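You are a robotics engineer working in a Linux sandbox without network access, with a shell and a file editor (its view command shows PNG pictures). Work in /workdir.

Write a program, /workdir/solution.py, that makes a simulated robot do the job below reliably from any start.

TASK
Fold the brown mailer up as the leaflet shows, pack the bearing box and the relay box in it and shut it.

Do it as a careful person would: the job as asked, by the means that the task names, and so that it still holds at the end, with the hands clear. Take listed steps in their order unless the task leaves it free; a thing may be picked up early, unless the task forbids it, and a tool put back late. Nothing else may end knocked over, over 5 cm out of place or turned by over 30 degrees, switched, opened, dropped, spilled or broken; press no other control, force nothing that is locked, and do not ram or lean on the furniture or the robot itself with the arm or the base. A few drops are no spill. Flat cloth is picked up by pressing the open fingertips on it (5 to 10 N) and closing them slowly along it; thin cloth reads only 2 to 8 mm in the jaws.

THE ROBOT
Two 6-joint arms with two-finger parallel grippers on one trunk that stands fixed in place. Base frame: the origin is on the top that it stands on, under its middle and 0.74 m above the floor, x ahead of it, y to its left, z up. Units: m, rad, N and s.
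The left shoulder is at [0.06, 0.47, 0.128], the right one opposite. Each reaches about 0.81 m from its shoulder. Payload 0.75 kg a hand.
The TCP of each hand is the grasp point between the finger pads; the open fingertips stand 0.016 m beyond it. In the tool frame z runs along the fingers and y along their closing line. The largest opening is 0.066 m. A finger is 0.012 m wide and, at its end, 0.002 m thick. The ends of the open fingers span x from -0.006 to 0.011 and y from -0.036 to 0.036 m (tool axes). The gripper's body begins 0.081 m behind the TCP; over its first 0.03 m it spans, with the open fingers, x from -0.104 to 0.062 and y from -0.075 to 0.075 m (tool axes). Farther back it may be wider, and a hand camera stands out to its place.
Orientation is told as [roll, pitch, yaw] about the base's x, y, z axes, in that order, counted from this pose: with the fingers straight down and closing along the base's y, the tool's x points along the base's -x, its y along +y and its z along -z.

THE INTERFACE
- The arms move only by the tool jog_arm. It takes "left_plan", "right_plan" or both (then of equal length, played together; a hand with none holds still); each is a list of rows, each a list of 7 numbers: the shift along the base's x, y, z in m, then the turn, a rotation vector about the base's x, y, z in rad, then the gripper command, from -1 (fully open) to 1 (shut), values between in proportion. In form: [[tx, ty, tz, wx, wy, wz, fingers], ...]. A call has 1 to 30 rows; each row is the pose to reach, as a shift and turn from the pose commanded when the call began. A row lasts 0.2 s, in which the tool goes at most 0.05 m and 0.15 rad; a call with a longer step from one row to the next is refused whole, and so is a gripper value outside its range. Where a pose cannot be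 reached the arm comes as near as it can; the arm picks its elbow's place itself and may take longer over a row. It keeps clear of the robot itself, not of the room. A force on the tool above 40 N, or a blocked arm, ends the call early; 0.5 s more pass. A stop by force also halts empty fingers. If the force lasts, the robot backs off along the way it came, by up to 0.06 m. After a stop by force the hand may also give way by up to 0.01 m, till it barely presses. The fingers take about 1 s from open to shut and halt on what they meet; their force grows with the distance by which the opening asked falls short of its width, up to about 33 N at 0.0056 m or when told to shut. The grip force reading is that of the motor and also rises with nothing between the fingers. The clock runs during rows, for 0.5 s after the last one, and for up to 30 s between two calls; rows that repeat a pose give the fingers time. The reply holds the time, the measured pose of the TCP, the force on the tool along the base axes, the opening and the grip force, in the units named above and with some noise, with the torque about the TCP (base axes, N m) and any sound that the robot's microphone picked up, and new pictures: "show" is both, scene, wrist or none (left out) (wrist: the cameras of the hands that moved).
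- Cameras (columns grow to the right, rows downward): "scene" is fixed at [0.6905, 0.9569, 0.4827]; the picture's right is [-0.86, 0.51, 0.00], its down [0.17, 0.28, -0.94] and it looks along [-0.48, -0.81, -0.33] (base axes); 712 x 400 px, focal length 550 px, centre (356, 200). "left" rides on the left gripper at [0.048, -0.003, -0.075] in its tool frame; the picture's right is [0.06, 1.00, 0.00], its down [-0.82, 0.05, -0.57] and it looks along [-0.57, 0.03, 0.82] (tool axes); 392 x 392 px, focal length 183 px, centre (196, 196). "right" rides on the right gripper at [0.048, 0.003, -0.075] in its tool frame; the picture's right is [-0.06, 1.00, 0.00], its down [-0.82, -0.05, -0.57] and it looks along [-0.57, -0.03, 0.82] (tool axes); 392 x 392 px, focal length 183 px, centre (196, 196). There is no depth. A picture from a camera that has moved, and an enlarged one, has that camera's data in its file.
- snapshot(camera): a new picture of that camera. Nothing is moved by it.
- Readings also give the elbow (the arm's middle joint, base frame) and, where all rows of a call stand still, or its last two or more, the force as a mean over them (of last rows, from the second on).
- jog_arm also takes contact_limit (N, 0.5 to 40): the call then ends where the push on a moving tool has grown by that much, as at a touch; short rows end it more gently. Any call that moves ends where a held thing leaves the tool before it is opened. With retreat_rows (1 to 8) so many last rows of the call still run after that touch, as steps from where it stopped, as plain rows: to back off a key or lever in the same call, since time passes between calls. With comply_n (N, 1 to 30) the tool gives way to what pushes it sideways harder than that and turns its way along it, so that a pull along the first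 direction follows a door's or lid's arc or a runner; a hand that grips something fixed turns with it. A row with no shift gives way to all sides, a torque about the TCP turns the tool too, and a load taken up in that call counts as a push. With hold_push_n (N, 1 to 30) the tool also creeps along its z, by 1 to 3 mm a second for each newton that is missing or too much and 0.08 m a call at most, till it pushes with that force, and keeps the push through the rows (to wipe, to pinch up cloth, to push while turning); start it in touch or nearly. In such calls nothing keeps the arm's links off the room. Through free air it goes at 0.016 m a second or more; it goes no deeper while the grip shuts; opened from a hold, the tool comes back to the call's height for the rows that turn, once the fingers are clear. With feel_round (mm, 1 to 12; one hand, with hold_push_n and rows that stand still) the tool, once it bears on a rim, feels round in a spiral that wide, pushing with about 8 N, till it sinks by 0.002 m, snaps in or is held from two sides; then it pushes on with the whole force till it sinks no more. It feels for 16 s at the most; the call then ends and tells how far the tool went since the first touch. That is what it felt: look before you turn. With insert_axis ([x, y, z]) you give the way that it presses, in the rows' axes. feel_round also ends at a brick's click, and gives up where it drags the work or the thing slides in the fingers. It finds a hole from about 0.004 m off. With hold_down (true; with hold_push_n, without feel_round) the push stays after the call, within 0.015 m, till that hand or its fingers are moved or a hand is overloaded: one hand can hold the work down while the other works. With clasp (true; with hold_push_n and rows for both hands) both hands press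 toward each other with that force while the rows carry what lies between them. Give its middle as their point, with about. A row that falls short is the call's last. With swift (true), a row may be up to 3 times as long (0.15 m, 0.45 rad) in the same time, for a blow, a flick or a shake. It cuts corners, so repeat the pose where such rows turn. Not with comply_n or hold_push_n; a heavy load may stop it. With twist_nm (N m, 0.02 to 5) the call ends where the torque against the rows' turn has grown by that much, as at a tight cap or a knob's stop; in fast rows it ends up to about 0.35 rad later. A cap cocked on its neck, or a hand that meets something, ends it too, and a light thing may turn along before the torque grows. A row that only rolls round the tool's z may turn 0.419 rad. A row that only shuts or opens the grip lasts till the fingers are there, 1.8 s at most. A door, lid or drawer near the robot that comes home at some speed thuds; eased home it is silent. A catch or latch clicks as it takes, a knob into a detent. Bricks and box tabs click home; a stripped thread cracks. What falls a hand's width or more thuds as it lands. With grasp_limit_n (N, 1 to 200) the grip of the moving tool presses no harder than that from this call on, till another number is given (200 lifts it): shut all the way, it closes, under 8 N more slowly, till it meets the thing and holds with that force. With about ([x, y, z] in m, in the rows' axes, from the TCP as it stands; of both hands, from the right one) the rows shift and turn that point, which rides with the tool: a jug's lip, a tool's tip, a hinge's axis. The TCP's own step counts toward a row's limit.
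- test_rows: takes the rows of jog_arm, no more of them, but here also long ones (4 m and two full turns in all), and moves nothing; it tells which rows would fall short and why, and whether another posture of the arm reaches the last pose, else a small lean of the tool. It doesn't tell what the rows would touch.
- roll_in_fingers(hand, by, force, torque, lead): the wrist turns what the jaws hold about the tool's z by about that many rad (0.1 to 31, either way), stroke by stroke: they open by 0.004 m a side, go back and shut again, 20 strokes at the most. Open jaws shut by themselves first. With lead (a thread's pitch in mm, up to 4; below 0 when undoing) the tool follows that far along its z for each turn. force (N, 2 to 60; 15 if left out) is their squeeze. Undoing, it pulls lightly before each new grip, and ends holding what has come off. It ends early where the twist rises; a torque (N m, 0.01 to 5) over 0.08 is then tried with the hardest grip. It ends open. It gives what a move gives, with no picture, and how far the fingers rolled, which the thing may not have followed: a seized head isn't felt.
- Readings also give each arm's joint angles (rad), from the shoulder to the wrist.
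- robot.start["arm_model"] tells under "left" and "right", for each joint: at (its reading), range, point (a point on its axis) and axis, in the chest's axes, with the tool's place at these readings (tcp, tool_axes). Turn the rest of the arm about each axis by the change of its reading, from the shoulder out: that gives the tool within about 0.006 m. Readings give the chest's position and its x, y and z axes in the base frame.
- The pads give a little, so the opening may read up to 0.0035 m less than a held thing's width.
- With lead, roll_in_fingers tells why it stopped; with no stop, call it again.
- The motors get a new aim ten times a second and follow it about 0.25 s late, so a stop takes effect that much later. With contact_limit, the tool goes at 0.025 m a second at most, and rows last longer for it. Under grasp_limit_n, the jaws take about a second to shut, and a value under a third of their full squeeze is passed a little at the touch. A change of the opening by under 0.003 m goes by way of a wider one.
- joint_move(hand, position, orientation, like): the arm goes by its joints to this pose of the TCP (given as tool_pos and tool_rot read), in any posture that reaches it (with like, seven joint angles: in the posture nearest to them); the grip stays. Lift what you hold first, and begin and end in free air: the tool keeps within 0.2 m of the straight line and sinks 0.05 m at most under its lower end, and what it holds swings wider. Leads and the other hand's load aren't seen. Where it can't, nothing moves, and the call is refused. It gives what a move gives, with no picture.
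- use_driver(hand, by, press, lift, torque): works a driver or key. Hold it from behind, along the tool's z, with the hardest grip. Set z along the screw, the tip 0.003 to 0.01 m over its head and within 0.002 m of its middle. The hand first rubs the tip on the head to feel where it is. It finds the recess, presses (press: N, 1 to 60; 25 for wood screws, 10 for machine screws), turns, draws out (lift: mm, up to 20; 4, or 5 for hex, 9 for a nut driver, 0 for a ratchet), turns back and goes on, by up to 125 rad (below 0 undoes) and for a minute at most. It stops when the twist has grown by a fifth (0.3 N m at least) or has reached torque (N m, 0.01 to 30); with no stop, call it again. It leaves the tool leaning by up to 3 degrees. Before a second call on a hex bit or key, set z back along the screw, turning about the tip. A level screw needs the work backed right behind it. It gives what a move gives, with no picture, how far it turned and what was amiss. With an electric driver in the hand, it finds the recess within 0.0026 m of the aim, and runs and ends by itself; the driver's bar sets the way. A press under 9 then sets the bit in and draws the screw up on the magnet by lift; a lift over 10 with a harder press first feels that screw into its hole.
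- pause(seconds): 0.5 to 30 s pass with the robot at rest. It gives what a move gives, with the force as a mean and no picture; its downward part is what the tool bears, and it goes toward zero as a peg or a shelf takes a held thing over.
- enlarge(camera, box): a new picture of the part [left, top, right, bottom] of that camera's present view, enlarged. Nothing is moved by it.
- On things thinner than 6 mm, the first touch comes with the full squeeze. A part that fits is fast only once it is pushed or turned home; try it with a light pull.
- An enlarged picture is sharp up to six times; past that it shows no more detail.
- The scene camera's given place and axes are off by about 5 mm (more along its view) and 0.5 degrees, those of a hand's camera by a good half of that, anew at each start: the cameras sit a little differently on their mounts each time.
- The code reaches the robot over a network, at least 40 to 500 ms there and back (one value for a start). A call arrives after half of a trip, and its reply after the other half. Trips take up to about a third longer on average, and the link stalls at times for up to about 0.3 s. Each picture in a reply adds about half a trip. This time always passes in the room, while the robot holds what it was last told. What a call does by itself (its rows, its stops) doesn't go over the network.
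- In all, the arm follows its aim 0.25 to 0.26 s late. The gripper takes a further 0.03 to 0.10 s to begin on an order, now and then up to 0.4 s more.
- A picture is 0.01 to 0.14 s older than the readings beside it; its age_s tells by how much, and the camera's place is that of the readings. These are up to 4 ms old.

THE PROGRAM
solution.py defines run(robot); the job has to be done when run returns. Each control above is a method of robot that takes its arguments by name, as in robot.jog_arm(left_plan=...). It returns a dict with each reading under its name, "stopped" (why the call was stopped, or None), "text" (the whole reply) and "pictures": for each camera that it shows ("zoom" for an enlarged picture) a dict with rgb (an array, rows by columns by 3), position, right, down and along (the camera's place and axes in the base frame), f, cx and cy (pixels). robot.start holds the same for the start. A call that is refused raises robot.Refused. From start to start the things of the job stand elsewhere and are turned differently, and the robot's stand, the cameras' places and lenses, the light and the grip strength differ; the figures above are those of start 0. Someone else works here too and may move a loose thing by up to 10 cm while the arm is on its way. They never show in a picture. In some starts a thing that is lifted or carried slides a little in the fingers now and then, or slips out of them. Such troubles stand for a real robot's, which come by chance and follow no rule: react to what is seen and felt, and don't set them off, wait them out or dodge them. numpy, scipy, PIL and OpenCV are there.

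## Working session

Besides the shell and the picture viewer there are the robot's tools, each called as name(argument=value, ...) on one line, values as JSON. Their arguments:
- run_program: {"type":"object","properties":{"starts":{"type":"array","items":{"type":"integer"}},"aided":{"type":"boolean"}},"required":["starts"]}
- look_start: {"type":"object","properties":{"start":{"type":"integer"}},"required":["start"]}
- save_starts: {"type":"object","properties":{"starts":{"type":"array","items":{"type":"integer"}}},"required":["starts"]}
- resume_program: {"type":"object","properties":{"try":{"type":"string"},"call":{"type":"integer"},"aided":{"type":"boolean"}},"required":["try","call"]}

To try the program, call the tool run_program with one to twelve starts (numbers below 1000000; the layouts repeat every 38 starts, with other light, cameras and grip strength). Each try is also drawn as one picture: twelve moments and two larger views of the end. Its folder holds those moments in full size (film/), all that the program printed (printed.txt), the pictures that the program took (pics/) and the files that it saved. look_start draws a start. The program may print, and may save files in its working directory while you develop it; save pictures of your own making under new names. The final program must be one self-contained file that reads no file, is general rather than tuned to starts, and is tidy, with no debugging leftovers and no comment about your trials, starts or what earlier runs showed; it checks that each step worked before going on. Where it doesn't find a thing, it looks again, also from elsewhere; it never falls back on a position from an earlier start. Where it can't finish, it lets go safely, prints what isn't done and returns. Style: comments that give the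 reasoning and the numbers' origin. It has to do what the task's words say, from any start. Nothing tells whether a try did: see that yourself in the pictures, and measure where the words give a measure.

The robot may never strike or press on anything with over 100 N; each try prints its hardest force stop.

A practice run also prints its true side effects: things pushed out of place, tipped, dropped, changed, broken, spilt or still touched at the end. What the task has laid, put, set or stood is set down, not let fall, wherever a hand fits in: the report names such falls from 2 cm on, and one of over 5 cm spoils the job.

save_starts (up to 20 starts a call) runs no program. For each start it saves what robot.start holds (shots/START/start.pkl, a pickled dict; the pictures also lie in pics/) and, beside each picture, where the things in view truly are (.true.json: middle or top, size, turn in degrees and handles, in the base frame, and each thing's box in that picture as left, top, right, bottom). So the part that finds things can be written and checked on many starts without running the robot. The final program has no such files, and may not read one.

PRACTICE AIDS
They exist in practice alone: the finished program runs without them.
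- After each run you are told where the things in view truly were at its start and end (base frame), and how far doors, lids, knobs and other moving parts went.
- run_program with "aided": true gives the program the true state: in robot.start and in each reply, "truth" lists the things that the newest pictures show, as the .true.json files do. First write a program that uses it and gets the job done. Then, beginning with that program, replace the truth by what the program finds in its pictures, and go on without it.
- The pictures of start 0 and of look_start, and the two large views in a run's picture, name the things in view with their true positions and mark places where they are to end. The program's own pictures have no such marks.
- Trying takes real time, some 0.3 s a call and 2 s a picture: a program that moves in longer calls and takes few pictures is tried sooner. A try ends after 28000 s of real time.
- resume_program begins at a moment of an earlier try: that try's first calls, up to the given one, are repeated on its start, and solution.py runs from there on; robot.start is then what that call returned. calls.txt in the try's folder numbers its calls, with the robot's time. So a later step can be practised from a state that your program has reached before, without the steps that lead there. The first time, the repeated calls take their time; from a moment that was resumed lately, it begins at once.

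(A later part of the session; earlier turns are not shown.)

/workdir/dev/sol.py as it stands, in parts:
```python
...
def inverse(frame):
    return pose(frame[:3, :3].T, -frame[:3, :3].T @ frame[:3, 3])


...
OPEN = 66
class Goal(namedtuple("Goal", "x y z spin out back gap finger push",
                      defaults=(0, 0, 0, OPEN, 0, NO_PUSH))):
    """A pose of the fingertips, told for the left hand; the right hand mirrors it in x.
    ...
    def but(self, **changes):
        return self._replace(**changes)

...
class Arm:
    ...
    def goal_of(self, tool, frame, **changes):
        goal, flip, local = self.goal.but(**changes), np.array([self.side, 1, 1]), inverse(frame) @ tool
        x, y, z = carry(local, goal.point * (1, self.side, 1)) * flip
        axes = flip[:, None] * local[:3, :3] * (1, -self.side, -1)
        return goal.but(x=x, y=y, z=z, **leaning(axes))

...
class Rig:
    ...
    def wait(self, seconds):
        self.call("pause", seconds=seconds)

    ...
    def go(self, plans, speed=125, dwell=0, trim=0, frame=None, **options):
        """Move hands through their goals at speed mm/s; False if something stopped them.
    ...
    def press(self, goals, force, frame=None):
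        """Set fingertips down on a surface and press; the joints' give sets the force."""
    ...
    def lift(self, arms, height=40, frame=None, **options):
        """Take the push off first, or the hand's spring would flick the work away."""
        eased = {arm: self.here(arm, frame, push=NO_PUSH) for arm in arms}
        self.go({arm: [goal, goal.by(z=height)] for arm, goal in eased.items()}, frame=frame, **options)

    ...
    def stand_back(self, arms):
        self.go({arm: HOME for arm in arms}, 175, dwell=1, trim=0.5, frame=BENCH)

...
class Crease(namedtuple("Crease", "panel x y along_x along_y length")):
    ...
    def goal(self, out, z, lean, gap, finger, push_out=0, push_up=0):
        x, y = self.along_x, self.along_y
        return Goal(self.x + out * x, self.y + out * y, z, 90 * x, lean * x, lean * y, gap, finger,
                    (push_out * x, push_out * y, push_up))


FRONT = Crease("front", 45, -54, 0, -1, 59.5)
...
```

run_program(starts=[3818,3824,3830], aided=true)

```text
start 3818: the program ran to its end; ended at 444 s after 220 calls; force stops 0; side effects: spares mailer left back ear is still touched; picture: runs/091_start3818/film.png
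truly, at the start (base frame, m): brown mailer middle [0.132, 0.017, 0.002], turned 103.0 degrees; bearing box middle [0.0, -0.206, 0.008], turned -62.0 degrees; brown mailer inside top [0.128, 0.016, 0.003], turned 103.0 degrees; relay box middle [0.006, 0.328, 0.009], turned -145.0 degrees; brown mailer front wall middle [0.213, 0.036, 0.002], turned to 0.0 degrees (shut 90.0, open 0.0); brown mailer left front ear middle [0.237, -0.075, 0.002], turned to -0.0 degrees (shut 90.0, open 0.0); brown mailer left outer wall middle [0.159, -0.103, 0.002], turned to -0.0 degrees (shut 90.0, open 0.0); brown mailer right front ear middle [0.186, 0.146, 0.002], turned to -0.0 degrees (shut 90.0, open 0.0); brown mailer left wall top middle [0.167, -0.135, 0.002], turned to 0.0 degrees (shut 90.0, open 0.0); brown mailer left inner wall middle [0.174, -0.166, 0.002], turned to 0.0 degrees (shut 90.0, open 0.0); brown mailer right outer wall middle [0.104, 0.137, 0.002], turned to -0.0 degrees (shut 90.0, open 0.0); brown mailer back wall middle [0.05, -0.002, 0.002], turned to -0.0 degrees (shut 90.0, open 0.0); brown mailer left back ear middle [0.077, -0.112, 0.002], turned to 0.0 degrees (shut 90.0, open 0.0); brown mailer right wall top middle [0.097, 0.169, 0.002], turned to 0.0 degrees (shut 90.0, open 0.0); brown mailer right inner wall middle [0.089, 0.2, 0.002], turned to 0.0 degrees (shut 90.0, open 0.0); brown mailer right back ear middle [0.026, 0.109, 0.002], turned to 0.0 degrees (shut 90.0, open 0.0)
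truly, at the end (base frame, m): brown mailer middle [0.202, 0.007, 0.002], turned 94.0 degrees; bearing box middle [0.0, -0.206, 0.008], turned -62.0 degrees; brown mailer inside top [0.198, 0.007, 0.003], turned 94.0 degrees; relay box middle [0.006, 0.328, 0.009], turned -145.0 degrees; brown mailer left back ear middle [0.179, -0.085, 0.029], turned to 87.7 degrees (shut 90.0, open 0.0); brown mailer left front ear middle [0.239, -0.079, 0.03], turned to 94.3 degrees (shut 90.0, open 0.0); brown mailer left outer wall middle [0.21, -0.116, 0.002], turned to 0.7 degrees (shut 90.0, open 0.0); brown mailer left lid wing middle [0.161, -0.099, 0.113], turned to 0.8 degrees (shut 90.0, open 0.0); brown mailer left wall top middle [0.212, -0.148, 0.002], turned to 1.1 degrees (shut 90.0, open 0.0); brown mailer right lid wing middle [0.148, 0.107, 0.113], turned to 0.5 degrees (shut 90.0, open 0.0); brown mailer back wall middle [0.15, 0.004, 0.031], turned to 92.6 degrees (shut 90.0, open 0.0); brown mailer left inner wall middle [0.214, -0.18, 0.01], turned to 14.2 degrees (shut 90.0, open 0.0); brown mailer front wall middle [0.257, 0.011, 0.031], turned to 88.5 degrees (shut 90.0, open 0.0); brown mailer lid middle [0.154, 0.004, 0.113], turned to 0.6 degrees (shut 90.0, open 0.0); brown mailer right front ear middle [0.228, 0.098, 0.03], turned to 92.4 degrees (shut 90.0, open 0.0); brown mailer right inner wall middle [0.191, 0.194, 0.01], turned to 14.8 degrees (shut 90.0, open 0.0)
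truly, parts that move: brown mailer front wall turns from 90 (shut) to 0 (open) degrees: 0 at the start, 0 to 147.8 on the way, 88.5 at the end; brown mailer left front ear turns from 90 (shut) to 0 (open) degrees: -0 at the start, -27.5 to 158 on the way, 94.3 at the end; brown mailer left outer wall turns from 90 (shut) to 0 (open) degrees: -0 at the start, -0.2 to 0.8 on the way, 0.7 at the end; brown mailer right front ear turns from 90 (shut) to 0 (open) degrees: -0 at the start, -27.5 to 157 on the way, 92.4 at the end; brown mailer left wall top turns from 90 (shut) to 0 (open) degrees: 0 at the start, 0 to 8.2 on the way, 1.1 at the end; brown mailer left inner wall turns from 90 (shut) to 0 (open) degrees: 0 at the start, 0 to 38 on the way, 14.2 at the end; brown mailer right outer wall turns from 90 (shut) to 0 (open) degrees: -0 at the start, -0.2 to 0.5 on the way, 0.1 at the end; brown mailer back wall turns from 90 (shut) to 0 (open) degrees: -0 at the start, -0 to 92.6 on the way, 92.6 at the end

start 3824: the program ran to its end; ended at 240 s after 141 calls; force stops 0; side effects: none; picture: runs/091_start3824/film.png
truly, at the start (base frame, m): brown mailer middle [0.215, 0.056, 0.002], turned 81.0 degrees; bearing box middle [0.029, -0.282, 0.008], turned -16.0 degrees; brown mailer inside top [0.211, 0.057, 0.003], turned 81.0 degrees; relay box middle [0.172, 0.332, 0.009], turned 53.0 degrees; brown mailer left front ear middle [0.278, -0.069, 0.002], turned to -0.0 degrees (shut 90.0, open 0.0); brown mailer front wall middle [0.297, 0.043, 0.002], turned to 0.0 degrees (shut 90.0, open 0.0); brown mailer right inner wall middle [0.245, 0.242, 0.002], turned to 0.0 degrees (shut 90.0, open 0.0); brown mailer right wall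 top middle [0.24, 0.21, 0.002], turned to 0.0 degrees (shut 90.0, open 0.0); brown mailer right front ear middle [0.314, 0.156, 0.002], turned to -0.0 degrees (shut 90.0, open 0.0); brown mailer left outer wall middle [0.196, -0.065, 0.002], turned to -0.0 degrees (shut 90.0, open 0.0); brown mailer right outer wall middle [0.235, 0.178, 0.002], turned to -0.0 degrees (shut 90.0, open 0.0); brown mailer left wall top middle [0.191, -0.098, 0.002], turned to 0.0 degrees (shut 90.0, open 0.0); brown mailer left inner wall middle [0.186, -0.129, 0.002], turned to 0.0 degrees (shut 90.0, open 0.0); brown mailer right back ear middle [0.152, 0.181, 0.002], turned to 0.0 degrees (shut 90.0, open 0.0); brown mailer left back ear middle [0.116, -0.043, 0.002], turned to 0.0 degrees (shut 90.0, open 0.0); brown mailer back wall middle [0.133, 0.07, 0.002], turned to -0.0 degrees (shut 90.0, open 0.0)
truly, at the end (base frame, m): brown mailer middle [0.225, 0.004, 0.002], turned 87.0 degrees; bearing box middle [0.029, -0.282, 0.008], turned -16.0 degrees; brown mailer inside top [0.221, 0.005, 0.003], turned 87.0 degrees; relay box middle [0.172, 0.332, 0.009], turned 53.0 degrees; brown mailer right wall top middle [0.232, 0.16, 0.002], turned to 0.9 degrees (shut 90.0, open 0.0); brown mailer left wall top middle [0.218, -0.151, 0.002], turned to 0.3 degrees (shut 90.0, open 0.0); brown mailer right inner wall middle [0.233, 0.192, 0.002], turned to -0.0 degrees (shut 90.0, open 0.0); brown mailer left inner wall middle [0.216, -0.183, 0.002], turned to -0.0 degrees (shut 90.0, open 0.0); brown mailer right outer wall middle [0.23, 0.127, 0.002], turned to 0.1 degrees (shut 90.0, open 0.0); brown mailer left outer wall middle [0.219, -0.118, 0.002], turned to 0.1 degrees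 (shut 90.0, open 0.0); brown mailer right back ear middle [0.148, 0.122, 0.002], turned to 0.1 degrees (shut 90.0, open 0.0); brown mailer left front ear middle [0.302, -0.113, 0.002], turned to 0.0 degrees (shut 90.0, open 0.0); brown mailer left back ear middle [0.138, -0.105, 0.002], turned to 0.0 degrees (shut 90.0, open 0.0); brown mailer right front ear middle [0.312, 0.114, 0.002], turned to 0.1 degrees (shut 90.0, open 0.0); brown mailer right lid wing middle [0.064, 0.115, 0.002], turned to 0.0 degrees (shut 90.0, open 0.0); brown mailer back wall middle [0.141, 0.008, 0.002], turned to -0.0 degrees (shut 90.0, open 0.0)
truly, parts that move: brown mailer left front ear turns from 90 (shut) to 0 (open) degrees: -0 at the start, -0 to -0 on the way, 0 at the end; brown mailer front wall turns from 90 (shut) to 0 (open) degrees: 0 at the start, 0 to 0.6 on the way, 0.1 at the end; brown mailer right inner wall turns from 90 (shut) to 0 (open) degrees: 0 at the start, 0 to 0 on the way, -0 at the end; brown mailer right wall top turns from 90 (shut) to 0 (open) degrees: 0 at the start, 0 to 1.1 on the way, 0.9 at the end; brown mailer right front ear turns from 90 (shut) to 0 (open) degrees: -0 at the start, -0 to 0.1 on the way, 0.1 at the end; brown mailer left outer wall turns from 90 (shut) to 0 (open) degrees: -0 at the start, -0 to 0.2 on the way, 0.1 at the end; brown mailer right outer wall turns from 90 (shut) to 0 (open) degrees: -0 at the start, -0 to 0.1 on the way, 0.1 at the end; brown mailer left wall top turns from 90 (shut) to 0 (open) degrees: 0 at the start, 0 to 0.4 on the way, 0.3 at the end

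start 3830: the program ran to its end; ended at 443 s after 218 calls; force stops 0; side effects: spares mailer left back ear is still touched; picture: runs/091_start3830/film.png
truly, at the start (base frame, m): brown mailer middle [0.219, -0.001, 0.002], turned 59.0 degrees; bearing box middle [0.164, -0.282, 0.008], turned 140.0 degrees; brown mailer inside top [0.216, 0.001, 0.003], turned 59.0 degrees; relay box middle [0.156, 0.267, 0.009], turned 128.0 degrees; brown mailer right wall top middle [0.299, 0.133, 0.002], turned to 0.0 degrees (shut 90.0, open 0.0); brown mailer right inner wall middle [0.315, 0.161, 0.002], turned to 0.0 degrees (shut 90.0, open 0.0); brown mailer right outer wall middle [0.282, 0.105, 0.002], turned to -0.0 degrees (shut 90.0, open 0.0); brown mailer right front ear middle [0.348, 0.055, 0.002], turned to -0.0 degrees (shut 90.0, open 0.0); brown mailer right back ear middle [0.207, 0.139, 0.002], turned to 0.0 degrees (shut 90.0, open 0.0); brown mailer front wall middle [0.291, -0.043, 0.002], turned to 0.0 degrees (shut 90.0, open 0.0); brown mailer left front ear middle [0.232, -0.141, 0.002], turned to -0.0 degrees (shut 90.0, open 0.0); brown mailer back wall middle [0.147, 0.042, 0.002], turned to -0.0 degrees (shut 90.0, open 0.0); brown mailer right lid wing middle [0.129, 0.173, 0.002], turned to 0.0 degrees (shut 90.0, open 0.0); brown mailer left outer wall middle [0.156, -0.107, 0.002], turned to -0.0 degrees (shut 90.0, open 0.0); brown mailer left wall top middle [0.14, -0.135, 0.002], turned to 0.0 degrees (shut 90.0, open 0.0); brown mailer left inner wall middle [0.123, -0.163, 0.002], turned to 0.0 degrees (shut 90.0, open 0.0)
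truly, at the end (base frame, m): brown mailer middle [0.218, 0.007, 0.002], turned 94.0 degrees; bearing box middle [0.164, -0.282, 0.008], turned 140.0 degrees; brown mailer inside top [0.214, 0.006, 0.003], turned 94.0 degrees; relay box middle [0.156, 0.267, 0.009], turned 128.0 degrees; brown mailer left back ear middle [0.194, -0.086, 0.029], turned to 87.0 degrees (shut 90.0, open 0.0); brown mailer left front ear middle [0.255, -0.08, 0.03], turned to 93.0 degrees (shut 90.0, open 0.0); brown mailer left outer wall middle [0.225, -0.116, 0.002], turned to 0.2 degrees (shut 90.0, open 0.0); brown mailer left lid wing middle [0.176, -0.1, 0.113], turned to 0.9 degrees (shut 90.0, open 0.0); brown mailer left wall top middle [0.227, -0.149, 0.002], turned to 0.8 degrees (shut 90.0, open 0.0); brown mailer right lid wing middle [0.163, 0.107, 0.113], turned to 0.7 degrees (shut 90.0, open 0.0); brown mailer back wall middle [0.165, 0.003, 0.031], turned to 92.6 degrees (shut 90.0, open 0.0); brown mailer left inner wall middle [0.229, -0.18, 0.009], turned to 14.1 degrees (shut 90.0, open 0.0); brown mailer front wall middle [0.273, 0.01, 0.031], turned to 88.0 degrees (shut 90.0, open 0.0); brown mailer lid middle [0.169, 0.004, 0.113], turned to 0.4 degrees (shut 90.0, open 0.0); brown mailer right front ear middle [0.244, 0.097, 0.03], turned to 93.3 degrees (shut 90.0, open 0.0); brown mailer right inner wall middle [0.206, 0.193, 0.011], turned to 16.4 degrees (shut 90.0, open 0.0)
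truly, parts that move: brown mailer right wall top turns from 90 (shut) to 0 (open) degrees: 0 at the start, 0 to 7.4 on the way, 1.1 at the end; brown mailer right inner wall turns from 90 (shut) to 0 (open) degrees: 0 at the start, 0 to 41.1 on the way, 16.4 at the end; brown mailer right outer wall turns from 90 (shut) to 0 (open) degrees: -0 at the start, -0.2 to 0.8 on the way, 0.2 at the end; brown mailer right front ear turns from 90 (shut) to 0 (open) degrees: -0 at the start, -27.8 to 156.5 on the way, 93.3 at the end; brown mailer right back ear turns from 90 (shut) to 0 (open) degrees: 0 at the start, 0 to 172 on the way, 95.5 at the end; brown mailer front wall turns from 90 (shut) to 0 (open) degrees: 0 at the start, 0 to 148.2 on the way, 88 at the end; brown mailer left front ear turns from 90 (shut) to 0 (open) degrees: -0 at the start, -27.8 to 157.2 on the way, 93 at the end; brown mailer back wall turns from 90 (shut) to 0 (open) degrees: -0 at the start, -0 to 92.6 on the way, 92.6 at the end
```

```bash
cd /workdir && cat runs/091_start3824/out.txt; sed -n '/== 2/,$p' runs/091_start3824/log.txt | cut -c1-150 | head -48; cat runs/091_start3830/out.txt;  cat runs/091_start3818/out.txt; sed -n '/== 5/,$p' runs/091_start3818/log.txt | cut -c1-220
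```

```text
cal [2.  1.1] 0.3 [-29   0   8  37  15 -76] [-3.7 -2.   0.6] [ 21   1   4 -52 -27  32] [-0.9 -1.8 -2.5]
ok0@24 ok1@51 FAILED 2 fold the front wall 140 Failed('the front would not come up')
== 2 fold the front wall
52 pinch_up:1171/press:786 +[ 44 -51  14] e[-1  0  2] F[-2 -2  4] w66 | 
53 pinch_up:1171/press:790 +[ 45 -50   3] e[ 0  1 -1] F[ 3  1 11] w66 | 
54 pinch_up:1171/press:797 +[ 45 -50   3] e[0 0 0] F[-5 -3 30] w66 | 
55 fold_front:1188/pinch_up:1174 +[ 45 -49   3] e[0 0 0] F[ 6  1 23] w63 | 
56 fold_front:1188/pinch_up:1176 +[ 44 -43   0] e[-1  6 -3] F[-1  1 23] w44 | 
57 fold_front:1188/pinch_up:1179 +[ 45 -48   4] e[0 1 1] F[ 7  3 19] w64 | 
58 pinch_up:1180/lift:802 +[ 44 -49  52] e[ 0 -1 -2] F[ 0  0 -7] w66 | 
59 look:826/stand_back:821 +[156  11 127] e[ 2  0 -3] F[-10  -5   0] w66 -[166  -5 132] e[0 0 2] F[-3 -3  0] w66 | 
look 62 q0.58 0s M(224 6 87) front=0 err(-0.9 -0.8 0.4) 
63 pinch_up:1171/press:786 +[ 43 -51  15] e[-2 -1  3] F[-1 -1  4] w66 | 
64 pinch_up:1171/press:790 +[ 46 -49   3] e[ 1  1 -1] F[-1 -1 12] w66 | 
65 pinch_up:1171/press:797 +[ 46 -49   3] e[0 0 0] F[-5 -4 28] w66 | 
66 fold_front:1188/pinch_up:1174 +[ 46 -48   3] e[1 0 0] F[ 1 -1 25] w63 | 
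67 fold_front:1188/pinch_up:1176 +[ 45 -42   0] e[ 0  6 -3] F[-2  2 23] w44 | 
68 fold_front:1188/pinch_up:1179 +[ 45 -48   4] e[0 1 1] F[ 4  2 20] w64 | 
69 pinch_up:1180/lift:802 +[ 45 -48  52] e[ 0 -1 -2] F[ 0 -1 -7] w66 | 
70 look:826/stand_back:821 +[154  12 128] e[ 1  1 -2] F[-10  -5   0] w66 -[166  -3 130] e[0 1 0] F[ 1 -1  3] w66 | 
look 73 q0.56 0s M(224 6 87) front=0 err(-1.0 -0.2 0.5) 
74 pinch_up:1171/press:786 +[ 45 -52  16] e[ 0 -1  4] F[0 0 4] w66 | 
75 pinch_up:1171/press:790 +[ 45 -52   3] e[ 0  0 -1] F[-6 -4 15] w66 | 
76 pinch_up:1171/press:797 +[ 45 -52   3] e[0 0 0] F[ 1  0 26] w66 | 
77 fold_front:1188/pinch_up:1174 +[ 45 -51   3] e[0 1 0] F[ 2 -1 21] w61 | 
78 fold_front:1188/pinch_up:1176 +[ 44 -47   2] e[-1  4 -1] F[-2  2 28] w50 | 
79 fold_front:1188/pinch_up:1179 +[ 44 -50   4] e[-1  2  1] F[ 5  2 18] w64 | 
80 pinch_up:1180/lift:802 +[ 44 -50  51] e[ 0  0 -3] F[ 0 -1 -7] w66 | 
81 look:826/stand_back:821 +[156  10 126] e[ 2 -1 -4] F[-10  -6   0] w66 -[167  -3 127] e[ 1  0 -3] F[ 7  5 -4] w66 | 
look 84 q0.57 0s M(225 6 87) front=0 err(-0.9 -0.8 0.5) 
85 pinch_up:1171/press:786 +[ 44 -47  15] e[-1  2  3] F[0 0 3] w66 | 
86 pinch_up:1171/press:790 +[ 46 -49   3] e[ 1 -1 -1] F[-3 -3 14] w66 | 
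87 pinch_up:1171/press:797 +[ 46 -49   3] e[0 0 0] F[ 0  0 31] w66 | 
88 fold_front:1188/pinch_up:1174 +[ 45 -48   3] e[0 1 0] F[16  6 26] w63 | 
89 fold_front:1188/pinch_up:1176 +[ 45 -43  -1] e[ 0  6 -4] F[ 3  4 27] w44 |  dM(-1 -2 -0) t0
90 fold_front:1188/pinch_up:1179 +[ 44 -48   4] e[-1  1  1] F[13  5 22] w64 | 
91 pinch_up:1180/lift:802 +[ 44 -49  49] e[ 0 -1 -5] F[-1 -1 -8] w66 | 
92 look:826/stand_back:821 +[153  11 127] e[ 0  0 -3] F[-9 -6 -1] w66 -[166  -3 130] e[-1 -1  0] F[ 5  3 -4] w66 | 
look 95 q0.57 0s M(226 6 87) front=0 err(-0.4 -0.5 0.5) 
96 pinch_up:1171/press:786 +[ 45 -50  14] e[0 0 2] F[-2 -1  4] w66 | 
97 pinch_up:1171/press:790 +[ 45 -50   3] e[ 0  0 -1] F[ 9  6 11] w66 | 
98 pinch_up:1171/press:797 +[ 45 -50   3] e[0 0 0] F[-5 -4 29] w66 | 
99 fold_front:1188/pinch_up:1174 +[ 45 -49   3] e[0 1 0] F[-5 -5 27] w62 | 
100 fold_front:1188/pinch_up:1176 +[ 44 -43  -1] e[-1  6 -4] F[ 6  2 23] w44 | 
101 fold_front:1188/pinch_up:1179 +[ 44 -49   4] e[-1  1  0] F[ 6  4 22] w64 | 
102 pinch_up:1180/lift:802 +[ 43 -50  50] e[-1 -1 -3] F[-1 -1 -6] w66 | 
103 look:826/stand_back:821 +[156  12 127] e[ 2  0 -3] F[-8 -5  0] w66 -[165  -3 130] e[-1 -1  0] F[-6 -5  2] w66 | 
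look 106 q0.55 0s M(226 5 87) front=0 err(-1.2 -0.0 0.5) 
107 pinch_up:1171/press:786 +[ 45 -52  13] e[ 0 -1  1] F[1 0 4] w66 | 
108 pinch_up:1171/press:790 +[ 45 -51   3] e[ 0 -1 -1] F[-3 -4 15] w66 | 
cal [ 1.5 -1. ] 0.4 [-11  -3   2  27   4  69] [ 1.1  1.8 -8.3] [-17  -4   5  34   0   3] [-1.4 -0.3 -4.9]
ok0@24 ok1@59 ok2@99 ok3@147 ok4@195 ok5@217 DONE t=442
cal [-8.3  2. ] 0.2 [  3  -4  14 -29  27 -26] [-3.   0.1  0.2] [  8  -8  12 -10  14  20] [-1.3 -0.5 -1. ]
ok0@24 ok1@59 ok2@101 ok3@149 ok4@197 ok5@219 DONE t=444
== 5 raise the back wall
198 look:826/stand_back:821 +[160 -14 132] e[-1  0  2] F[ 1  0 -5] w66 -[160  -7 129] e[ 0  0 -1] F[-8 -5 -1] w66 | 
look 201 q0.56 0s M(209 -1 91)  err(0.2 -1.2 0.2) 
202 raise_back:1309/pull_out:1322 +[ 46 -60  87] e[ 1 -1  1] F[7 4 2] w30 | 
203 raise_back:1309/pull_out:1323 +[ 45 -55  33] e[ 0  1 -2] F[1 1 4] w2 |  dM(0 2 -0) t0
204 raise_back:1309/pull_out:1324 +[  42 -175   38] e[0 0 2] F[9 9 0] w2 -[161 -65 131] e[ 0 -1  1] F[ 7  8 -4] w66 | front=85 dM(-2 -120 -1) t2
look 206 q0.58 0s M(323 -1 90)  err(0.4 2.6 -0.2) 
207 raise_back:1309/lift_by_ear:1346 -[ 90 112  69] e[0 0 2] F[11  1 -1] w30 |  dM(0 0 0) t2
208 raise_back:1309/lift_by_ear:1347 -[91 90 28] e[1 0 0] F[1 1 4] w2 | bear-=90 dM(1 -1 -1) t2
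209 lift_by_ear:1349/swing:1342 +[ 52 -58  27] e[ 7  1 -9] F[ -5 -13  -3] w2 -[90 68 43] e[0 0 1] F[15 12  0] w2 | front=93 back=24 dM(5 1 3) t5
look 210 q0.61 4s M(368 -3 92) back=25 err(-9.6 -42.4 0.1) front:87/92 bear-:95/91
211 lift_by_ear:1355/swing:1342 +[55 66 34] e[  9 -28  -2] F[ -3 -15   2] w2 -[ 90 170  47] e[ 0 -7 10] F[ 2  2 10] w2 | back=50 bear-=88 dM(5 121 2) t0
212 lift_by_ear:1355/swing:1342 +[55 78 33] e[ 10 -16  -2] F[  1 -13   0] w2 -[ 89 175  48] e[-1 -3 10] F[17  9 17] w2 | back=58 dM(2 11 -0) t0
213 raise_back:1309/lift_by_ear:1357 +[ 47 -56  33] e[ 2 -1  0] F[ 1 -3 10] w2 -[96 14 34] e[  6 -13  -3] F[18  7 19] w2 | front=90 back=93 dM(2 -0 -0) t0
214 raise_back:1309/lift_by_ear:1358 +[ 48 -58  33] e[ 0 -2  0] F[-7 -6 -3] w2 -[96 14 34] e[0 0 0] F[13  9 19] w2 | front=88
215 raise_back:1311 +[ 67 -58  81] e[ 0  0 -2] F[-2 -1 -8] w36 | 
216 look:826/stand_back:821 +[151 -29 126] e[ 0  2 -4] F[-10  -5  -1] w66 | 
look 218 q0.54 0s M(193 10 94) back=93 lid=0 err(0.5 0.1 -0.1) bear-:95/88
219 wait:700 | 
```

```bash
cd /workdir && cat dev/pin.py | head -50; sed -n '/== 2/,$p' runs/091_start3824/log.txt | grep -E '1174|1176' | cut -c1-150 | tail -8; python3 - <<'E'
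import re
for s in (3824,3830):
    L=[l.split() for l in open('/workdir/runs/089_start%d/calls.txt'%s)]
    print(s,''.join({'jog_arm':'j','snapshot':'s','enlarge':'E ','pause':'P'}.get(l[-1],'?') for l in L))
E
```

```text
import re,glob,sys
for f in sorted(sum([glob.glob('/workdir/runs/%s_start*/log.txt'%r) for r in sys.argv[1:]],[])):
    L=open(f).read().split('\n');o=[];cur=[]
    for l in L:
        if l.startswith('== 3'): break
        if 'fold_front' in l and 'pinch_up' in l:
            m=re.search(r'\+\[([^\]]*)\] e\[([^\]]*)\] F\[([^\]]*)\] w(\d+)',l);cur.append((m[1].split()[1],m[1].split()[2],m[4],m[3].split()[2]))
        m=re.match(r'look .*front=(\S+)',l)
        if m and cur: o.append('y%s z%s w%s F%s>'%cur[0]+'w%s=%s'%(cur[1][2],m[1]));cur=[]
    print(f[14:25],' | '.join(o))
99 fold_front:1188/pinch_up:1174 +[ 45 -49   3] e[0 1 0] F[-5 -5 27] w62 | 
100 fold_front:1188/pinch_up:1176 +[ 44 -43  -1] e[-1  6 -4] F[ 6  2 23] w44 | 
110 fold_front:1188/pinch_up:1174 +[ 45 -50   3] e[0 1 0] F[-3 -6 23] w62 | 
111 fold_front:1188/pinch_up:1176 +[ 44 -46   1] e[-1  5 -2] F[ 8  2 23] w48 | 
122 fold_front:1188/pinch_up:1174 +[ 45 -52   3] e[0 1 0] F[-7 -7 21] w60 | 
123 fold_front:1188/pinch_up:1176 +[ 45 -47   0] e[ 0  6 -3] F[ 1  2 26] w44 | 
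133 fold_front:1188/pinch_up:1174 +[ 45 -49   3] e[0 1 0] F[-4 -5 24] w63 | 
134 fold_front:1188/pinch_up:1176 +[ 44 -43  -1] e[-1  6 -4] F[ 1  4 25] w45 |  dM(-1 -2 -0) t0
3824 jssE jssjssjssjssjssjssE jsjsjjjsjjsjjjssE jjjjjjssE jjjjjjssE jjjjjjjjssE jjjjjjjjssE jjjjjjjjssE jjjjjjjjssE jjjjjjjjssE jjjjjjjjssE jjjjjjjjssE jjjjjjjjssE jjjjjjjjjjjPjjssE jjjjjsE jjjjjjjjjsE jjjjjjjjjsE jjjjjjsE jjjPjjsE jjjjjjjsE jjjjjjjjjsE jjjjjjjjjsE jjjjjjsE jjjPjjsE jjjssE jjjsE jjjE jjjjjjsE jjsE jjsE jjjjjjsE sE jjjjjjjjjjjsE jjjjjjjjsE jjjjjjsE jjjjjjsE jjjjjjjjjjjsE jjjjjjjsE jjjssE jsjjjjjjjsjjsjjjjjjjsjjsjjjjjjjsjsjjjjjjjsE jjjsjjjjjjsjsjjjjjjsjsjjjjjjjsE jjjjjjjsE jjjjjjsE jjjjjsE jjjssE jjjjjsE jjjjjjsE jjjjjsE jjjjjjsE jjjjPjjjsE jjjjjjsE jjjssE jjjjjjssE jj
3830 jssE jssjssjssjssjssjssE jsjsjjjsjsjjjssE jjjjjjssE jjjjjjssE jjjjjjjjssE jjjjjjjjssE jjjjjjjjssE jjjjjjjjjjjPjjssE jjjjjsE jjjjjjjjjsE jjjjjjjjjsE jjjjjjsE jjjPjjsE jjjjjjjsE jjjjjjjjjsE jjjjjjjjjsE jjjjjjsE jjjPjjsE jjjssE jjjsE jjjE jjjjjjsE jjsE jjsE jjjjjjsE sE jjjjjjjjjjjsE jjjjjjjsE jjjjjjsE jjjjjjsE jjjjssE jjjjjsE jjjjjjjjjjjsE jjjjjjjjsE jjjssE jjjjjjjssE jsjjjjjjsjsjjjjjjjsE jjjsjjjjjjsjsjjjjjjjsE jjjjjjjsE jjjjjjsE jjjjjsE jjjssE jjjjjjsE jjjjjjsE jjjjjsE jjjjjjsE jjjjPjjjsE jjjjjjsE jjjssE jjjjjjssE jj
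```

```bash
cd /workdir && cat src/p1_geo.py | sed -n 1,217p
```

```text
"""Fold the roll-end mailer, pack the two small boxes in it and shut it.

Inside this file lengths are in mm, angles in degrees and forces in N, except
for the arms' joint angles (rad). The mailer's frame has its origin on the table
under the middle of the floor, x along the floor and y toward the lid. Of two
like parts, "+" is the one at +x, which the left hand works on.

Card springs back by about half of a fold, or by 0.4 of it if the fold is held
for 10 to 20 s. So a panel that has to stand by itself is folded far past square.

A jointed model of the mailer is fitted to the pictures before and after every
step. All fingertip goals are told in that model's frame and follow from its
measures: side walls at x = 85 to 95, front and back wall at y = -54 and 54,
all about 60 high, and a lid 105 long.
"""
import re
from collections import namedtuple

import cv2
import numpy as np
from scipy.optimize import least_squares
from scipy.spatial.transform import Rotation


class Failed(Exception):
    """A step did not work and cannot be put right."""


# ------------------------------------------------------------------ geometry

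X_AXIS, Y_AXIS, Z_AXIS = np.eye(3)


def sin(angle):
    return np.sin(np.radians(angle))


def cos(angle):
    return np.cos(np.radians(angle))


def norm(vectors):
    return np.linalg.norm(vectors, axis=-1)


def unit(vectors):
    return vectors / (norm(vectors)[..., None] + 1e-9)


def wrap(angle, period=360):
    return (angle + period / 2) % period - period / 2


def turn(vector):
    """Rotation matrix of a rotation vector in rad."""
    return cv2.Rodrigues(np.array(vector, float))[0]


def turn_between(start, end):
    """Rotation vector in rad that takes one pose's axes to another's."""
    return Rotation.from_matrix(end[:3, :3] @ start[:3, :3].T).as_rotvec()


def pose(axes, place):
    result = np.eye(4)
    result[:3, :3], result[:3, 3] = axes, place
    return result


def inverse(frame):
    return pose(frame[:3, :3].T, -frame[:3, :3].T @ frame[:3, 3])


def carry(frame, points):
    return np.asarray(points) @ frame[:3, :3].T + frame[:3, 3]


def hinge(point, vector):
    """Turn by a rotation vector in rad about an axis through a point."""
    axes = turn(vector)
    return pose(axes, point - axes @ point)


def on_table(x, y, yaw):
    return pose(turn(Z_AXIS * np.radians(yaw)), [x, y, 0])


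def yaw_of(frame):
    return np.degrees(np.arctan2(frame[1, 0], frame[0, 0]))


def lifted(points, z=0.0):
    points = np.asarray(points, float)
    return np.concatenate([points, np.zeros_like(points[..., :1]) + z], axis=-1)


def grid(*ranges):
    return np.stack(np.meshgrid(*ranges, indexing="ij"), -1).reshape(-1, len(ranges))


# ---------------------------------------------------------------- the mailer

HALF_CARD = 1.5
Panel = namedtuple("Panel", "parent point axis outline")


def make_panels():
    """The flat blank, measured from pictures. A positive angle folds inward."""
    def whole(half):
        return half + [(-x, y) for x, y in half[::-1]]

    table = {
        "floor": (None, (0, 0), (1, 0), whole([(93.3, -54), (93.3, 54)])),
        "front": ("floor", (0, -54), (-1, 0), whole(
            [(4, -103.2), (8, -106), (11, -113.5), (90, -113.5), (90, -54)])),
        "back": ("floor", (0, 54), (1, 0), whole([(90, 54), (90, 113)])),
        "lid": ("back", (0, 113), (1, 0), whole([(82.3, 113), (82.3, 218)])),
        "flap": ("lid", (0, 218), (1, 0), whole(
            [(78, 218), (78, 249), (76.5, 257), (72, 264.5), (65, 269.5), (56, 271.5)])),
    }
    sided = {
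        "front ear": ("front", 90, [(90, -57.5), (90, -111.5), (116, -110), (140.7, -96),
                                    (140.7, -61.5), (136.7, -57.5)]),
        "back ear": ("back", 90, [(90, 57.5), (136.7, 57.5), (140.7, 61.5), (140.7, 95.5),
                                  (116, 109.5), (90, 111)]),
        "wing": ("lid", 82.3, [(82.3, 116), (90, 117), (101, 121.8), (112, 130.5), (123, 144),
                               (133, 160), (133, 194), (82.3, 212)]),
        "outer": ("floor", 93.3, [(93.3, -54.5), (102, -55.7), (152.3, -55.7), (152.3, 55.7),
                                  (102, 55.7), (93.3, 54.5)]),
        "top": ("outer", 152.3, [(152.3, -51.8), (159.1, -51.5), (159.1, 51.5), (152.3, 51.8)]),
        "inner": ("top", 159.1, [(159.1, -51.5), (217.5, -48.6), (217.5, -40), (220.5, -38),
                                 (220.5, -19), (217.5, -17), (217.5, 17), (220.5, 19),
                                 (220.5, 38), (217.5, 40), (217.5, 48.6), (159.1, 51.5)]),
    }
    for side, mark in ((1, "+"), (-1, "-")):
        for name, (parent, x, outline) in sided.items():
            table[name + mark] = (parent + mark if parent in sided else parent, (side * x, 0),
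                                  (0, -side), [(side * u, v) for u, v in outline][::side])
    return {name: Panel(row[0], *map(lifted, row[1:])) for name, row in table.items()}


PANELS = make_panels()
NAMES = list(PANELS)
PARENT = np.array([NAMES.index(p.parent or "floor") for p in PANELS.values()])


def rides_on(name, root):
    return name is not None and (name == root or rides_on(PANELS[name].parent, root))


RIDES = np.array([[rides_on(name, root) for name in NAMES] for root in NAMES])


def make_chart():
    """Which panel covers each square mm of the flat blank (-1: none)."""
    chart = np.full((601, 601), -1, np.int16)
    for number, panel in enumerate(PANELS.values()):
        cv2.fillPoly(chart, [np.round(panel.outline[:, :2] + 300).astype(np.int32)], number)
    return chart


CHART = make_chart()


def panel_at(points):
    cells = np.clip(np.round(points[..., :2] + 300), 0, 600).astype(int)
    return CHART[cells[..., 1], cells[..., 0]]


def make_rim(spacing=5):
    """Points along all panel edges: place, outward normal, panel, crease (0: cut edge)."""
    rows = []
    for number, panel in enumerate(PANELS.values()):
        for a, b in zip(panel.outline, np.roll(panel.outline, -1, 0)):
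            normal = np.cross(unit(b - a), Z_AXIS)
            count = int(norm(b - a) // spacing)
            for share in (np.arange(count) + 0.5) / max(count, 1):
                point = a + (b - a) * share
                other = panel_at(point + 1.6 * normal)
                joined = other >= 0 and (PARENT[other] == number or PARENT[number] == other)
                rows.append((point, normal, number, max(number, other) if joined else 0))
    return map(np.array, zip(*rows))


RIM_POINT, RIM_NORMAL, RIM_PANEL, RIM_CREASE = make_rim()


class Mailer:
    """Where the mailer is believed to lie, and how far each crease is folded."""

    def __init__(self, frame, angles=None):
        self.frame = frame
        self.angles = dict(angles or dict.fromkeys(NAMES, 0.0))

    def folded(self, changes):
        return Mailer(self.frame, {**self.angles, **changes})

    def shifted(self, x, y, yaw):
        place = self.frame[:2, 3] + (x, y)
        return Mailer(on_table(*place, yaw_of(self.frame) + yaw), self.angles)

    def panel_frames(self):
        """For each panel, the map from the flat blank's middle layer to the base frame."""
        frames = {None: self.frame @ pose(np.eye(3), Z_AXIS * HALF_CARD)}
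        for name, panel in PANELS.items():
            fold = hinge(panel.point, panel.axis * np.radians(self.angles[name]))
            frames[name] = frames[panel.parent] @ fold
        return np.array([frames[name] for name in NAMES])

    def outlines(self):
        return [carry(frame, panel.outline)
                for frame, panel in zip(self.panel_frames(), PANELS.values())]

    @property
    def lid_slope(self):
        """How far the lid stands open: 0 when shut, 90 when upright."""
        return 180 - self.angles["back"] - self.angles["lid"]
```

```bash
cd /workdir && cat > dev/pin2.py <<'E'
from h import *
import h
def trial(j,arm,margin=3,lean=2.3,squeeze=10,force=20,first=20,x=45,end=-12,speed=125,slide=4,out0=-2,roll=0,crease=FRONT):
    crease=crease._replace(x=x) if crease is FRONT else crease
    G=lambda *a: crease.goal(*a).but(out=roll) if crease.panel=='front' else crease.goal(*a)
    j.press({arm:G(crease.length+margin-OPEN,4,lean,OPEN,-1)},(0,0,-first))
    out=(arm.goal.x-crease.x)*crease.along_x+(arm.goal.y-crease.y)*crease.along_y
    z,gap=arm.goal.z,46
    j.go({arm:G(out,z,lean,gap,(margin-OPEN)/gap,out0,-first)},dwell=3,grasp_limit_n=squeeze)
    w=arm.width;l=arm.goal_of(arm.actual,j.mailer.frame).back
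    n=int((lean-end)/3.85)+1;S=(lean-end)/42.3
    j.go({arm:[G(out,z,lean-42.3*s,gap,(margin+slide*s-OPEN)/gap,out0*(1-s),(first-force)*s-first) for s in np.linspace(0,S,n+1)[1:]]})
    print(arm.mark,'m%s l%s sq%s F%s/%s x%s o%s r%s'%(margin,lean,squeeze,first,force,x,out0,roll),'z%.1f lean%.1f w%.1f>%.1f'%(z,l,w,arm.width),'front=%.1f'%j.tang['front'],end=' ')
    j.go({arm:arm.goal.but(gap=OPEN,finger=-1)})
    j.lift([arm],30,grasp_limit_n=200)
    print('rest %.1f'%j.tang['front'])
    j.mailer.frame=j.D@j.Mt@j.E
def many(robot,src,first,L):
    def fn(j):
        j.E=inverse(j.D@j.Mt)@j.mailer.frame;last=None
        for k in L:
            arm=j.right if k.pop('right',0) else j.left
            if last not in(None,arm): j.stand_back([last])
            last=arm
            trial(j,arm,**k)
            if j.tang['front']>1:
                j.press({arm:Goal(45,-100,4,0,0,0,0)},(0,0,-10));j.wait(10);j.lift([arm],30);print('  flat',j.tang['front'])
    h.go(robot,src=src,first=first,fn=fn)
E
cat > mkp.sh <<'E'
cd /workdir; cat src/p[1-4]*.py > dev/sol.py
cat > /workdir/solution.py <<F
import sys; sys.path.insert(0,'/workdir/dev')
from pin2 import *
d=dict
def run(robot): many(robot,$1)
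F
E
sh mkp.sh "'091_start3824',2,[d(),d(lean=3.5),d(lean=4.7),d(lean=1.2),d(squeeze=14),d(squeeze=7),d(right=1),d(right=1,lean=3.5),d(right=1,lean=1.2)]"
```

```text
(no output)
```

resume_program(try="091_start3824", call=51, aided=true)

```text
start 3824: the program ran to its end; ended at 345 s after 106 calls; force stops 0; side effects: none; picture: runs/092_start3824/film.png
truly, at the start (base frame, m): brown mailer middle [0.215, 0.056, 0.002], turned 81.0 degrees; bearing box middle [0.029, -0.282, 0.008], turned -16.0 degrees; brown mailer inside top [0.211, 0.057, 0.003], turned 81.0 degrees; relay box middle [0.172, 0.332, 0.009], turned 53.0 degrees; brown mailer left front ear middle [0.278, -0.069, 0.002], turned to -0.0 degrees (shut 90.0, open 0.0); brown mailer front wall middle [0.297, 0.043, 0.002], turned to 0.0 degrees (shut 90.0, open 0.0); brown mailer right inner wall middle [0.245, 0.242, 0.002], turned to 0.0 degrees (shut 90.0, open 0.0); brown mailer right wall top middle [0.24, 0.21, 0.002], turned to 0.0 degrees (shut 90.0, open 0.0); brown mailer right front ear middle [0.314, 0.156, 0.002], turned to -0.0 degrees (shut 90.0, open 0.0); brown mailer left outer wall middle [0.196, -0.065, 0.002], turned to -0.0 degrees (shut 90.0, open 0.0); brown mailer right outer wall middle [0.235, 0.178, 0.002], turned to -0.0 degrees (shut 90.0, open 0.0); brown mailer left wall top middle [0.191, -0.098, 0.002], turned to 0.0 degrees (shut 90.0, open 0.0); brown mailer left inner wall middle [0.186, -0.129, 0.002], turned to 0.0 degrees (shut 90.0, open 0.0); brown mailer right back ear middle [0.152, 0.181, 0.002], turned to 0.0 degrees (shut 90.0, open 0.0); brown mailer left back ear middle [0.116, -0.043, 0.002], turned to 0.0 degrees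 (shut 90.0, open 0.0); brown mailer back wall middle [0.133, 0.07, 0.002], turned to -0.0 degrees (shut 90.0, open 0.0)
truly, at the end (base frame, m): brown mailer middle [0.21, 0.009, 0.002], turned 88.0 degrees; bearing box middle [0.029, -0.282, 0.008], turned -16.0 degrees; brown mailer inside top [0.206, 0.009, 0.003], turned 88.0 degrees; relay box middle [0.172, 0.332, 0.009], turned 53.0 degrees; brown mailer front wall middle [0.294, 0.006, 0.004], turned to 4.2 degrees (shut 90.0, open 0.0); brown mailer left front ear middle [0.288, -0.108, 0.004], turned to 0.1 degrees (shut 90.0, open 0.0); brown mailer left outer wall middle [0.205, -0.114, 0.002], turned to 0.1 degrees (shut 90.0, open 0.0); brown mailer right wall top middle [0.217, 0.165, 0.002], turned to 0.6 degrees (shut 90.0, open 0.0); brown mailer right outer wall middle [0.216, 0.132, 0.002], turned to 0.1 degrees (shut 90.0, open 0.0); brown mailer right inner wall middle [0.218, 0.197, 0.002], turned to -0.0 degrees (shut 90.0, open 0.0); brown mailer left wall top middle [0.204, -0.146, 0.002], turned to 0.2 degrees (shut 90.0, open 0.0); brown mailer right front ear middle [0.297, 0.119, 0.004], turned to 0.2 degrees (shut 90.0, open 0.0); brown mailer right back ear middle [0.133, 0.126, 0.002], turned to 0.1 degrees (shut 90.0, open 0.0); brown mailer left inner wall middle [0.202, -0.179, 0.002], turned to -0.0 degrees (shut 90.0, open 0.0); brown mailer back wall middle [0.127, 0.013, 0.002], turned to -0.4 degrees (shut 90.0, open 0.0); brown mailer left back ear middle [0.124, -0.101, 0.002], turned to 0.1 degrees (shut 90.0, open 0.0)
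truly, parts that move: brown mailer left front ear turns from 90 (shut) to 0 (open) degrees: -0 at the start, -0 to 0.1 on the way, 0.1 at the end; brown mailer front wall turns from 90 (shut) to 0 (open) degrees: 0 at the start, 0 to 18.1 on the way, 4.2 at the end; brown mailer right inner wall turns from 90 (shut) to 0 (open) degrees: 0 at the start, 0 to 0 on the way, -0 at the end; brown mailer right wall top turns from 90 (shut) to 0 (open) degrees: 0 at the start, 0 to 1.1 on the way, 0.6 at the end; brown mailer right front ear turns from 90 (shut) to 0 (open) degrees: -0 at the start, -0 to 0.2 on the way, 0.2 at the end; brown mailer left outer wall turns from 90 (shut) to 0 (open) degrees: -0 at the start, -0 to 0.1 on the way, 0.1 at the end; brown mailer right outer wall turns from 90 (shut) to 0 (open) degrees: -0 at the start, -0 to 0.5 on the way, 0.1 at the end; brown mailer left wall top turns from 90 (shut) to 0 (open) degrees: 0 at the start, 0 to 0.4 on the way, 0.2 at the end
```

```bash
cd /workdir && cat runs/092_start3824/out.txt
```

```text
+ m3 l2.3 sq10 F20/20 x45 o-2 r0 z3.2 lean-1.8 w61.9>61.4 front=15.5 rest 0.3
+ m3 l3.5 sq10 F20/20 x45 o-2 r0 z3.5 lean-2.8 w61.9>61.2 front=16.6 rest 1.6
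  flat 1.3
+ m3 l4.7 sq10 F20/20 x45 o-2 r0 z4.9 lean-3.2 w52.5>52.0 front=16.2 rest 1.6
  flat 1.6
+ m3 l1.2 sq10 F20/20 x45 o-2 r0 z3.2 lean-1.2 w59.8>59.3 front=15.8 rest 2.4
  flat 1.8
+ m3 l2.3 sq14 F20/20 x45 o-2 r0 z3.1 lean-2.4 w60.7>60.2 front=17.3 rest 3.3
  flat 2.7
+ m3 l2.3 sq7 F20/20 x45 o-2 r0 z3.0 lean-2.4 w60.7>60.2 front=17.8 rest 3.5
  flat 3.1
- m3 l2.3 sq10 F20/20 x45 o-2 r0 z3.0 lean-2.0 w59.7>59.0 front=17.9 rest 4.1
  flat 3.6
- m3 l3.5 sq10 F20/20 x45 o-2 r0 z3.7 lean-2.6 w57.1>56.8 front=18.1 rest 4.3
  flat 4.0
- m3 l1.2 sq10 F20/20 x45 o-2 r0 z3.1 lean-1.1 w58.8>58.3 front=18.0 rest 4.7
  flat 4.2
```

```bash
cd /workdir && python3 dev/pin.py 091 085 084 083 082 080 079 078 077 076 075 074 | cut -c1-250
```

```text
074_start77 y-50 z4 w63 F21>w57=15
074_start78 y-51 z4 w64 F24>w48=9
074_start80 y-50 z7 w62 F17>w45=11
074_start81 y-51 z5 w63 F18>w56=15
074_start82 y-49 z5 w62 F21>w44=0 | y-48 z5 w62 F23>w56=14
074_start83 y-50 z3 w63 F21>w46=11
074_start94 y-49 z3 w62 F23>w45=0 | y-48 z3 w63 F26>w45=3 | y-50 z3 w60 F17>w56=14
074_start95 y-51 z4 w61 F20>w56=15
075_start76 y-49 z3 w62 F22>w56=14
075_start77 y-50 z4 w62 F25>w56=15
075_start82 y-49 z5 w61 F24>w49=5 | y-48 z5 w62 F26>w55=16
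075_start84 y-50 z5 w61 F18>w47=11
075_start85 y-51 z4 w61 F26>w44=8 | y-50 z4 w62 F24>w55=17
075_start94 y-49 z3 w62 F20>w45=10
076_start86 y-51 z6 w65 F15>w44=8 | y-50 z5 w63 F28>w55=21
076_start87 y-50 z4 w62 F23>w56=15
076_start88 y-50 z5 w63 F25>w46=11
076_start89 y-52 z5 w63 F27>w45=12
076_start90 y-49 z4 w60 F22>w43=4 | y-48 z4 w62 F24>w56=14
076_start91 y-51 z5 w63 F17>w56=14
076_start92 y-49 z4 w60 F21>w44=0 | y-48 z4 w62 F24>w56=14
076_start93 y-49 z5 w60 F19>w47=13
077_start92 y-49 z4 w61 F21>w45=2 | y-49 z4 w60 F17>w56=16
078_start87 
079_start87 
080_start87 
085_start23 y-50 z5 w60 F17>w44=8 | y-49 z5 w60 F18>w56=19
085_start26 y-51 z4 w62 F17>w57=15
085_start33 y-49 z3 w60 F27>w56=14
085_start37 y-52 z5 w64 F21>w59=17
085_start71 y-50 z4 w60 F21>w55=10
085_start75 y-50 z5 w62 F25>w56=14
091_start38 y-51 z4 w64 F24>w59=17
091_start38 y-49 z3 w63 F23>w44=0 | y-48 z3 w63 F25>w44=0 | y-51 z3 w61 F21>w50=0 | y-48 z3 w63 F26>w44=0 | y-49 z3 w62 F27>w44=0 | y-50 z3 w62 F23>w48=0 | y-52 z3 w60 F21>w44=0 | y-49 z3 w63 F24>w45=0
091_start38 y-49 z4 w62 F19>w44=5 | y-49 z4 w62 F26>w55=18
```

```bash
cd /workdir && sh mkp.sh "'091_start3824',2,[d(end=-40),d(end=-40,margin=2),d(end=-6),d(end=-12),d(end=-20),d(end=-28),d(end=-40,lean=3.5),d(end=-40,lean=3.5)]"
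```

```text
(no output)
```

resume_program(try="091_start3824", call=51, aided=true)

```text
start 3824: the program ran to its end; ended at 323 s after 95 calls; force stops 0; side effects: none; picture: runs/093_start3824/film.png
truly, at the start (base frame, m): brown mailer middle [0.215, 0.056, 0.002], turned 81.0 degrees; bearing box middle [0.029, -0.282, 0.008], turned -16.0 degrees; brown mailer inside top [0.211, 0.057, 0.003], turned 81.0 degrees; relay box middle [0.172, 0.332, 0.009], turned 53.0 degrees; brown mailer left front ear middle [0.278, -0.069, 0.002], turned to -0.0 degrees (shut 90.0, open 0.0); brown mailer front wall middle [0.297, 0.043, 0.002], turned to 0.0 degrees (shut 90.0, open 0.0); brown mailer right inner wall middle [0.245, 0.242, 0.002], turned to 0.0 degrees (shut 90.0, open 0.0); brown mailer right wall top middle [0.24, 0.21, 0.002], turned to 0.0 degrees (shut 90.0, open 0.0); brown mailer right front ear middle [0.314, 0.156, 0.002], turned to -0.0 degrees (shut 90.0, open 0.0); brown mailer left outer wall middle [0.196, -0.065, 0.002], turned to -0.0 degrees (shut 90.0, open 0.0); brown mailer right outer wall middle [0.235, 0.178, 0.002], turned to -0.0 degrees (shut 90.0, open 0.0); brown mailer left wall top middle [0.191, -0.098, 0.002], turned to 0.0 degrees (shut 90.0, open 0.0); brown mailer left inner wall middle [0.186, -0.129, 0.002], turned to 0.0 degrees (shut 90.0, open 0.0); brown mailer right back ear middle [0.152, 0.181, 0.002], turned to 0.0 degrees (shut 90.0, open 0.0); brown mailer left back ear middle [0.116, -0.043, 0.002], turned to 0.0 degrees (shut 90.0, open 0.0); brown mailer back wall middle [0.133, 0.07, 0.002], turned to -0.0 degrees (shut 90.0, open 0.0)
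truly, at the end (base frame, m): brown mailer middle [0.217, 0.009, 0.002], turned 90.0 degrees; bearing box middle [0.029, -0.282, 0.008], turned -16.0 degrees; brown mailer inside top [0.213, 0.009, 0.003], turned 90.0 degrees; relay box middle [0.172, 0.332, 0.009], turned 53.0 degrees; brown mailer front wall middle [0.299, 0.01, 0.01], turned to 16.5 degrees (shut 90.0, open 0.0); brown mailer right front ear middle [0.297, 0.123, 0.009], turned to 0.1 degrees (shut 90.0, open 0.0); brown mailer right outer wall middle [0.216, 0.132, 0.002], turned to 0.2 degrees (shut 90.0, open 0.0); brown mailer left wall top middle [0.218, -0.147, 0.002], turned to 0.2 degrees (shut 90.0, open 0.0); brown mailer left inner wall middle [0.218, -0.179, 0.002], turned to -0.0 degrees (shut 90.0, open 0.0); brown mailer right wall top middle [0.215, 0.165, 0.002], turned to 0.8 degrees (shut 90.0, open 0.0); brown mailer left outer wall middle [0.217, -0.114, 0.002], turned to 0.2 degrees (shut 90.0, open 0.0); brown mailer left front ear middle [0.298, -0.104, 0.009], turned to 0.0 degrees (shut 90.0, open 0.0); brown mailer left back ear middle [0.135, -0.105, 0.002], turned to 0.1 degrees (shut 90.0, open 0.0); brown mailer right inner wall middle [0.215, 0.197, 0.003], turned to -0.0 degrees (shut 90.0, open 0.0); brown mailer back wall middle [0.133, 0.008, 0.002], turned to -0.4 degrees (shut 90.0, open 0.0); brown mailer right back ear middle [0.134, 0.122, 0.002], turned to 0.1 degrees (shut 90.0, open 0.0)
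truly, parts that move: brown mailer left front ear turns from 90 (shut) to 0 (open) degrees: -0 at the start, -0 to -0 on the way, 0 at the end; brown mailer front wall turns from 90 (shut) to 0 (open) degrees: 0 at the start, 0 to 62.3 on the way, 16.5 at the end; brown mailer right inner wall turns from 90 (shut) to 0 (open) degrees: 0 at the start, 0 to 0 on the way, -0 at the end; brown mailer right wall top turns from 90 (shut) to 0 (open) degrees: 0 at the start, 0 to 1.1 on the way, 0.8 at the end; brown mailer right front ear turns from 90 (shut) to 0 (open) degrees: -0 at the start, -0 to 0.1 on the way, 0.1 at the end; brown mailer left outer wall turns from 90 (shut) to 0 (open) degrees: -0 at the start, -0 to 0.2 on the way, 0.2 at the end; brown mailer right outer wall turns from 90 (shut) to 0 (open) degrees: -0 at the start, -0 to 0.3 on the way, 0.2 at the end; brown mailer left wall top turns from 90 (shut) to 0 (open) degrees: 0 at the start, 0 to 0.4 on the way, 0.2 at the end
```

```bash
cd /workdir && cat runs/093_start3824/out.txt
```

```text
+ m3 l2.3 sq10 F20/20 x45 o-2 r0 z3.2 lean-1.9 w62.4>44.2 front=0.1 rest 0.1
+ m2 l2.3 sq10 F20/20 x45 o-2 r0 z3.0 lean-2.0 w64.3>45.7 front=3.9 rest 3.9
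  flat 3.6
+ m3 l2.3 sq10 F20/20 x45 o-2 r0 z3.3 lean-2.0 w62.6>62.2 front=13.2 rest 5.6
  flat 3.6
+ m3 l2.3 sq10 F20/20 x45 o-2 r0 z3.1 lean-2.0 w60.5>60.0 front=19.0 rest 4.7
  flat 3.7
+ m3 l2.3 sq10 F20/20 x45 o-2 r0 z3.1 lean-2.1 w61.4>58.5 front=27.4 rest 8.4
  flat 7.2
+ m3 l2.3 sq10 F20/20 x45 o-2 r0 z3.1 lean-2.4 w58.8>55.9 front=37.8 rest 12.9
  flat 11.4
+ m3 l3.5 sq10 F20/20 x45 o-2 r0 z3.8 lean-3.0 w58.5>54.2 front=54.7 rest 21.7
  flat 15.4
+ m3 l3.5 sq10 F20/20 x45 o-2 r0 z3.9 lean-2.9 w52.9>51.3 front=62.3 rest 29.4
  flat 16.5
```

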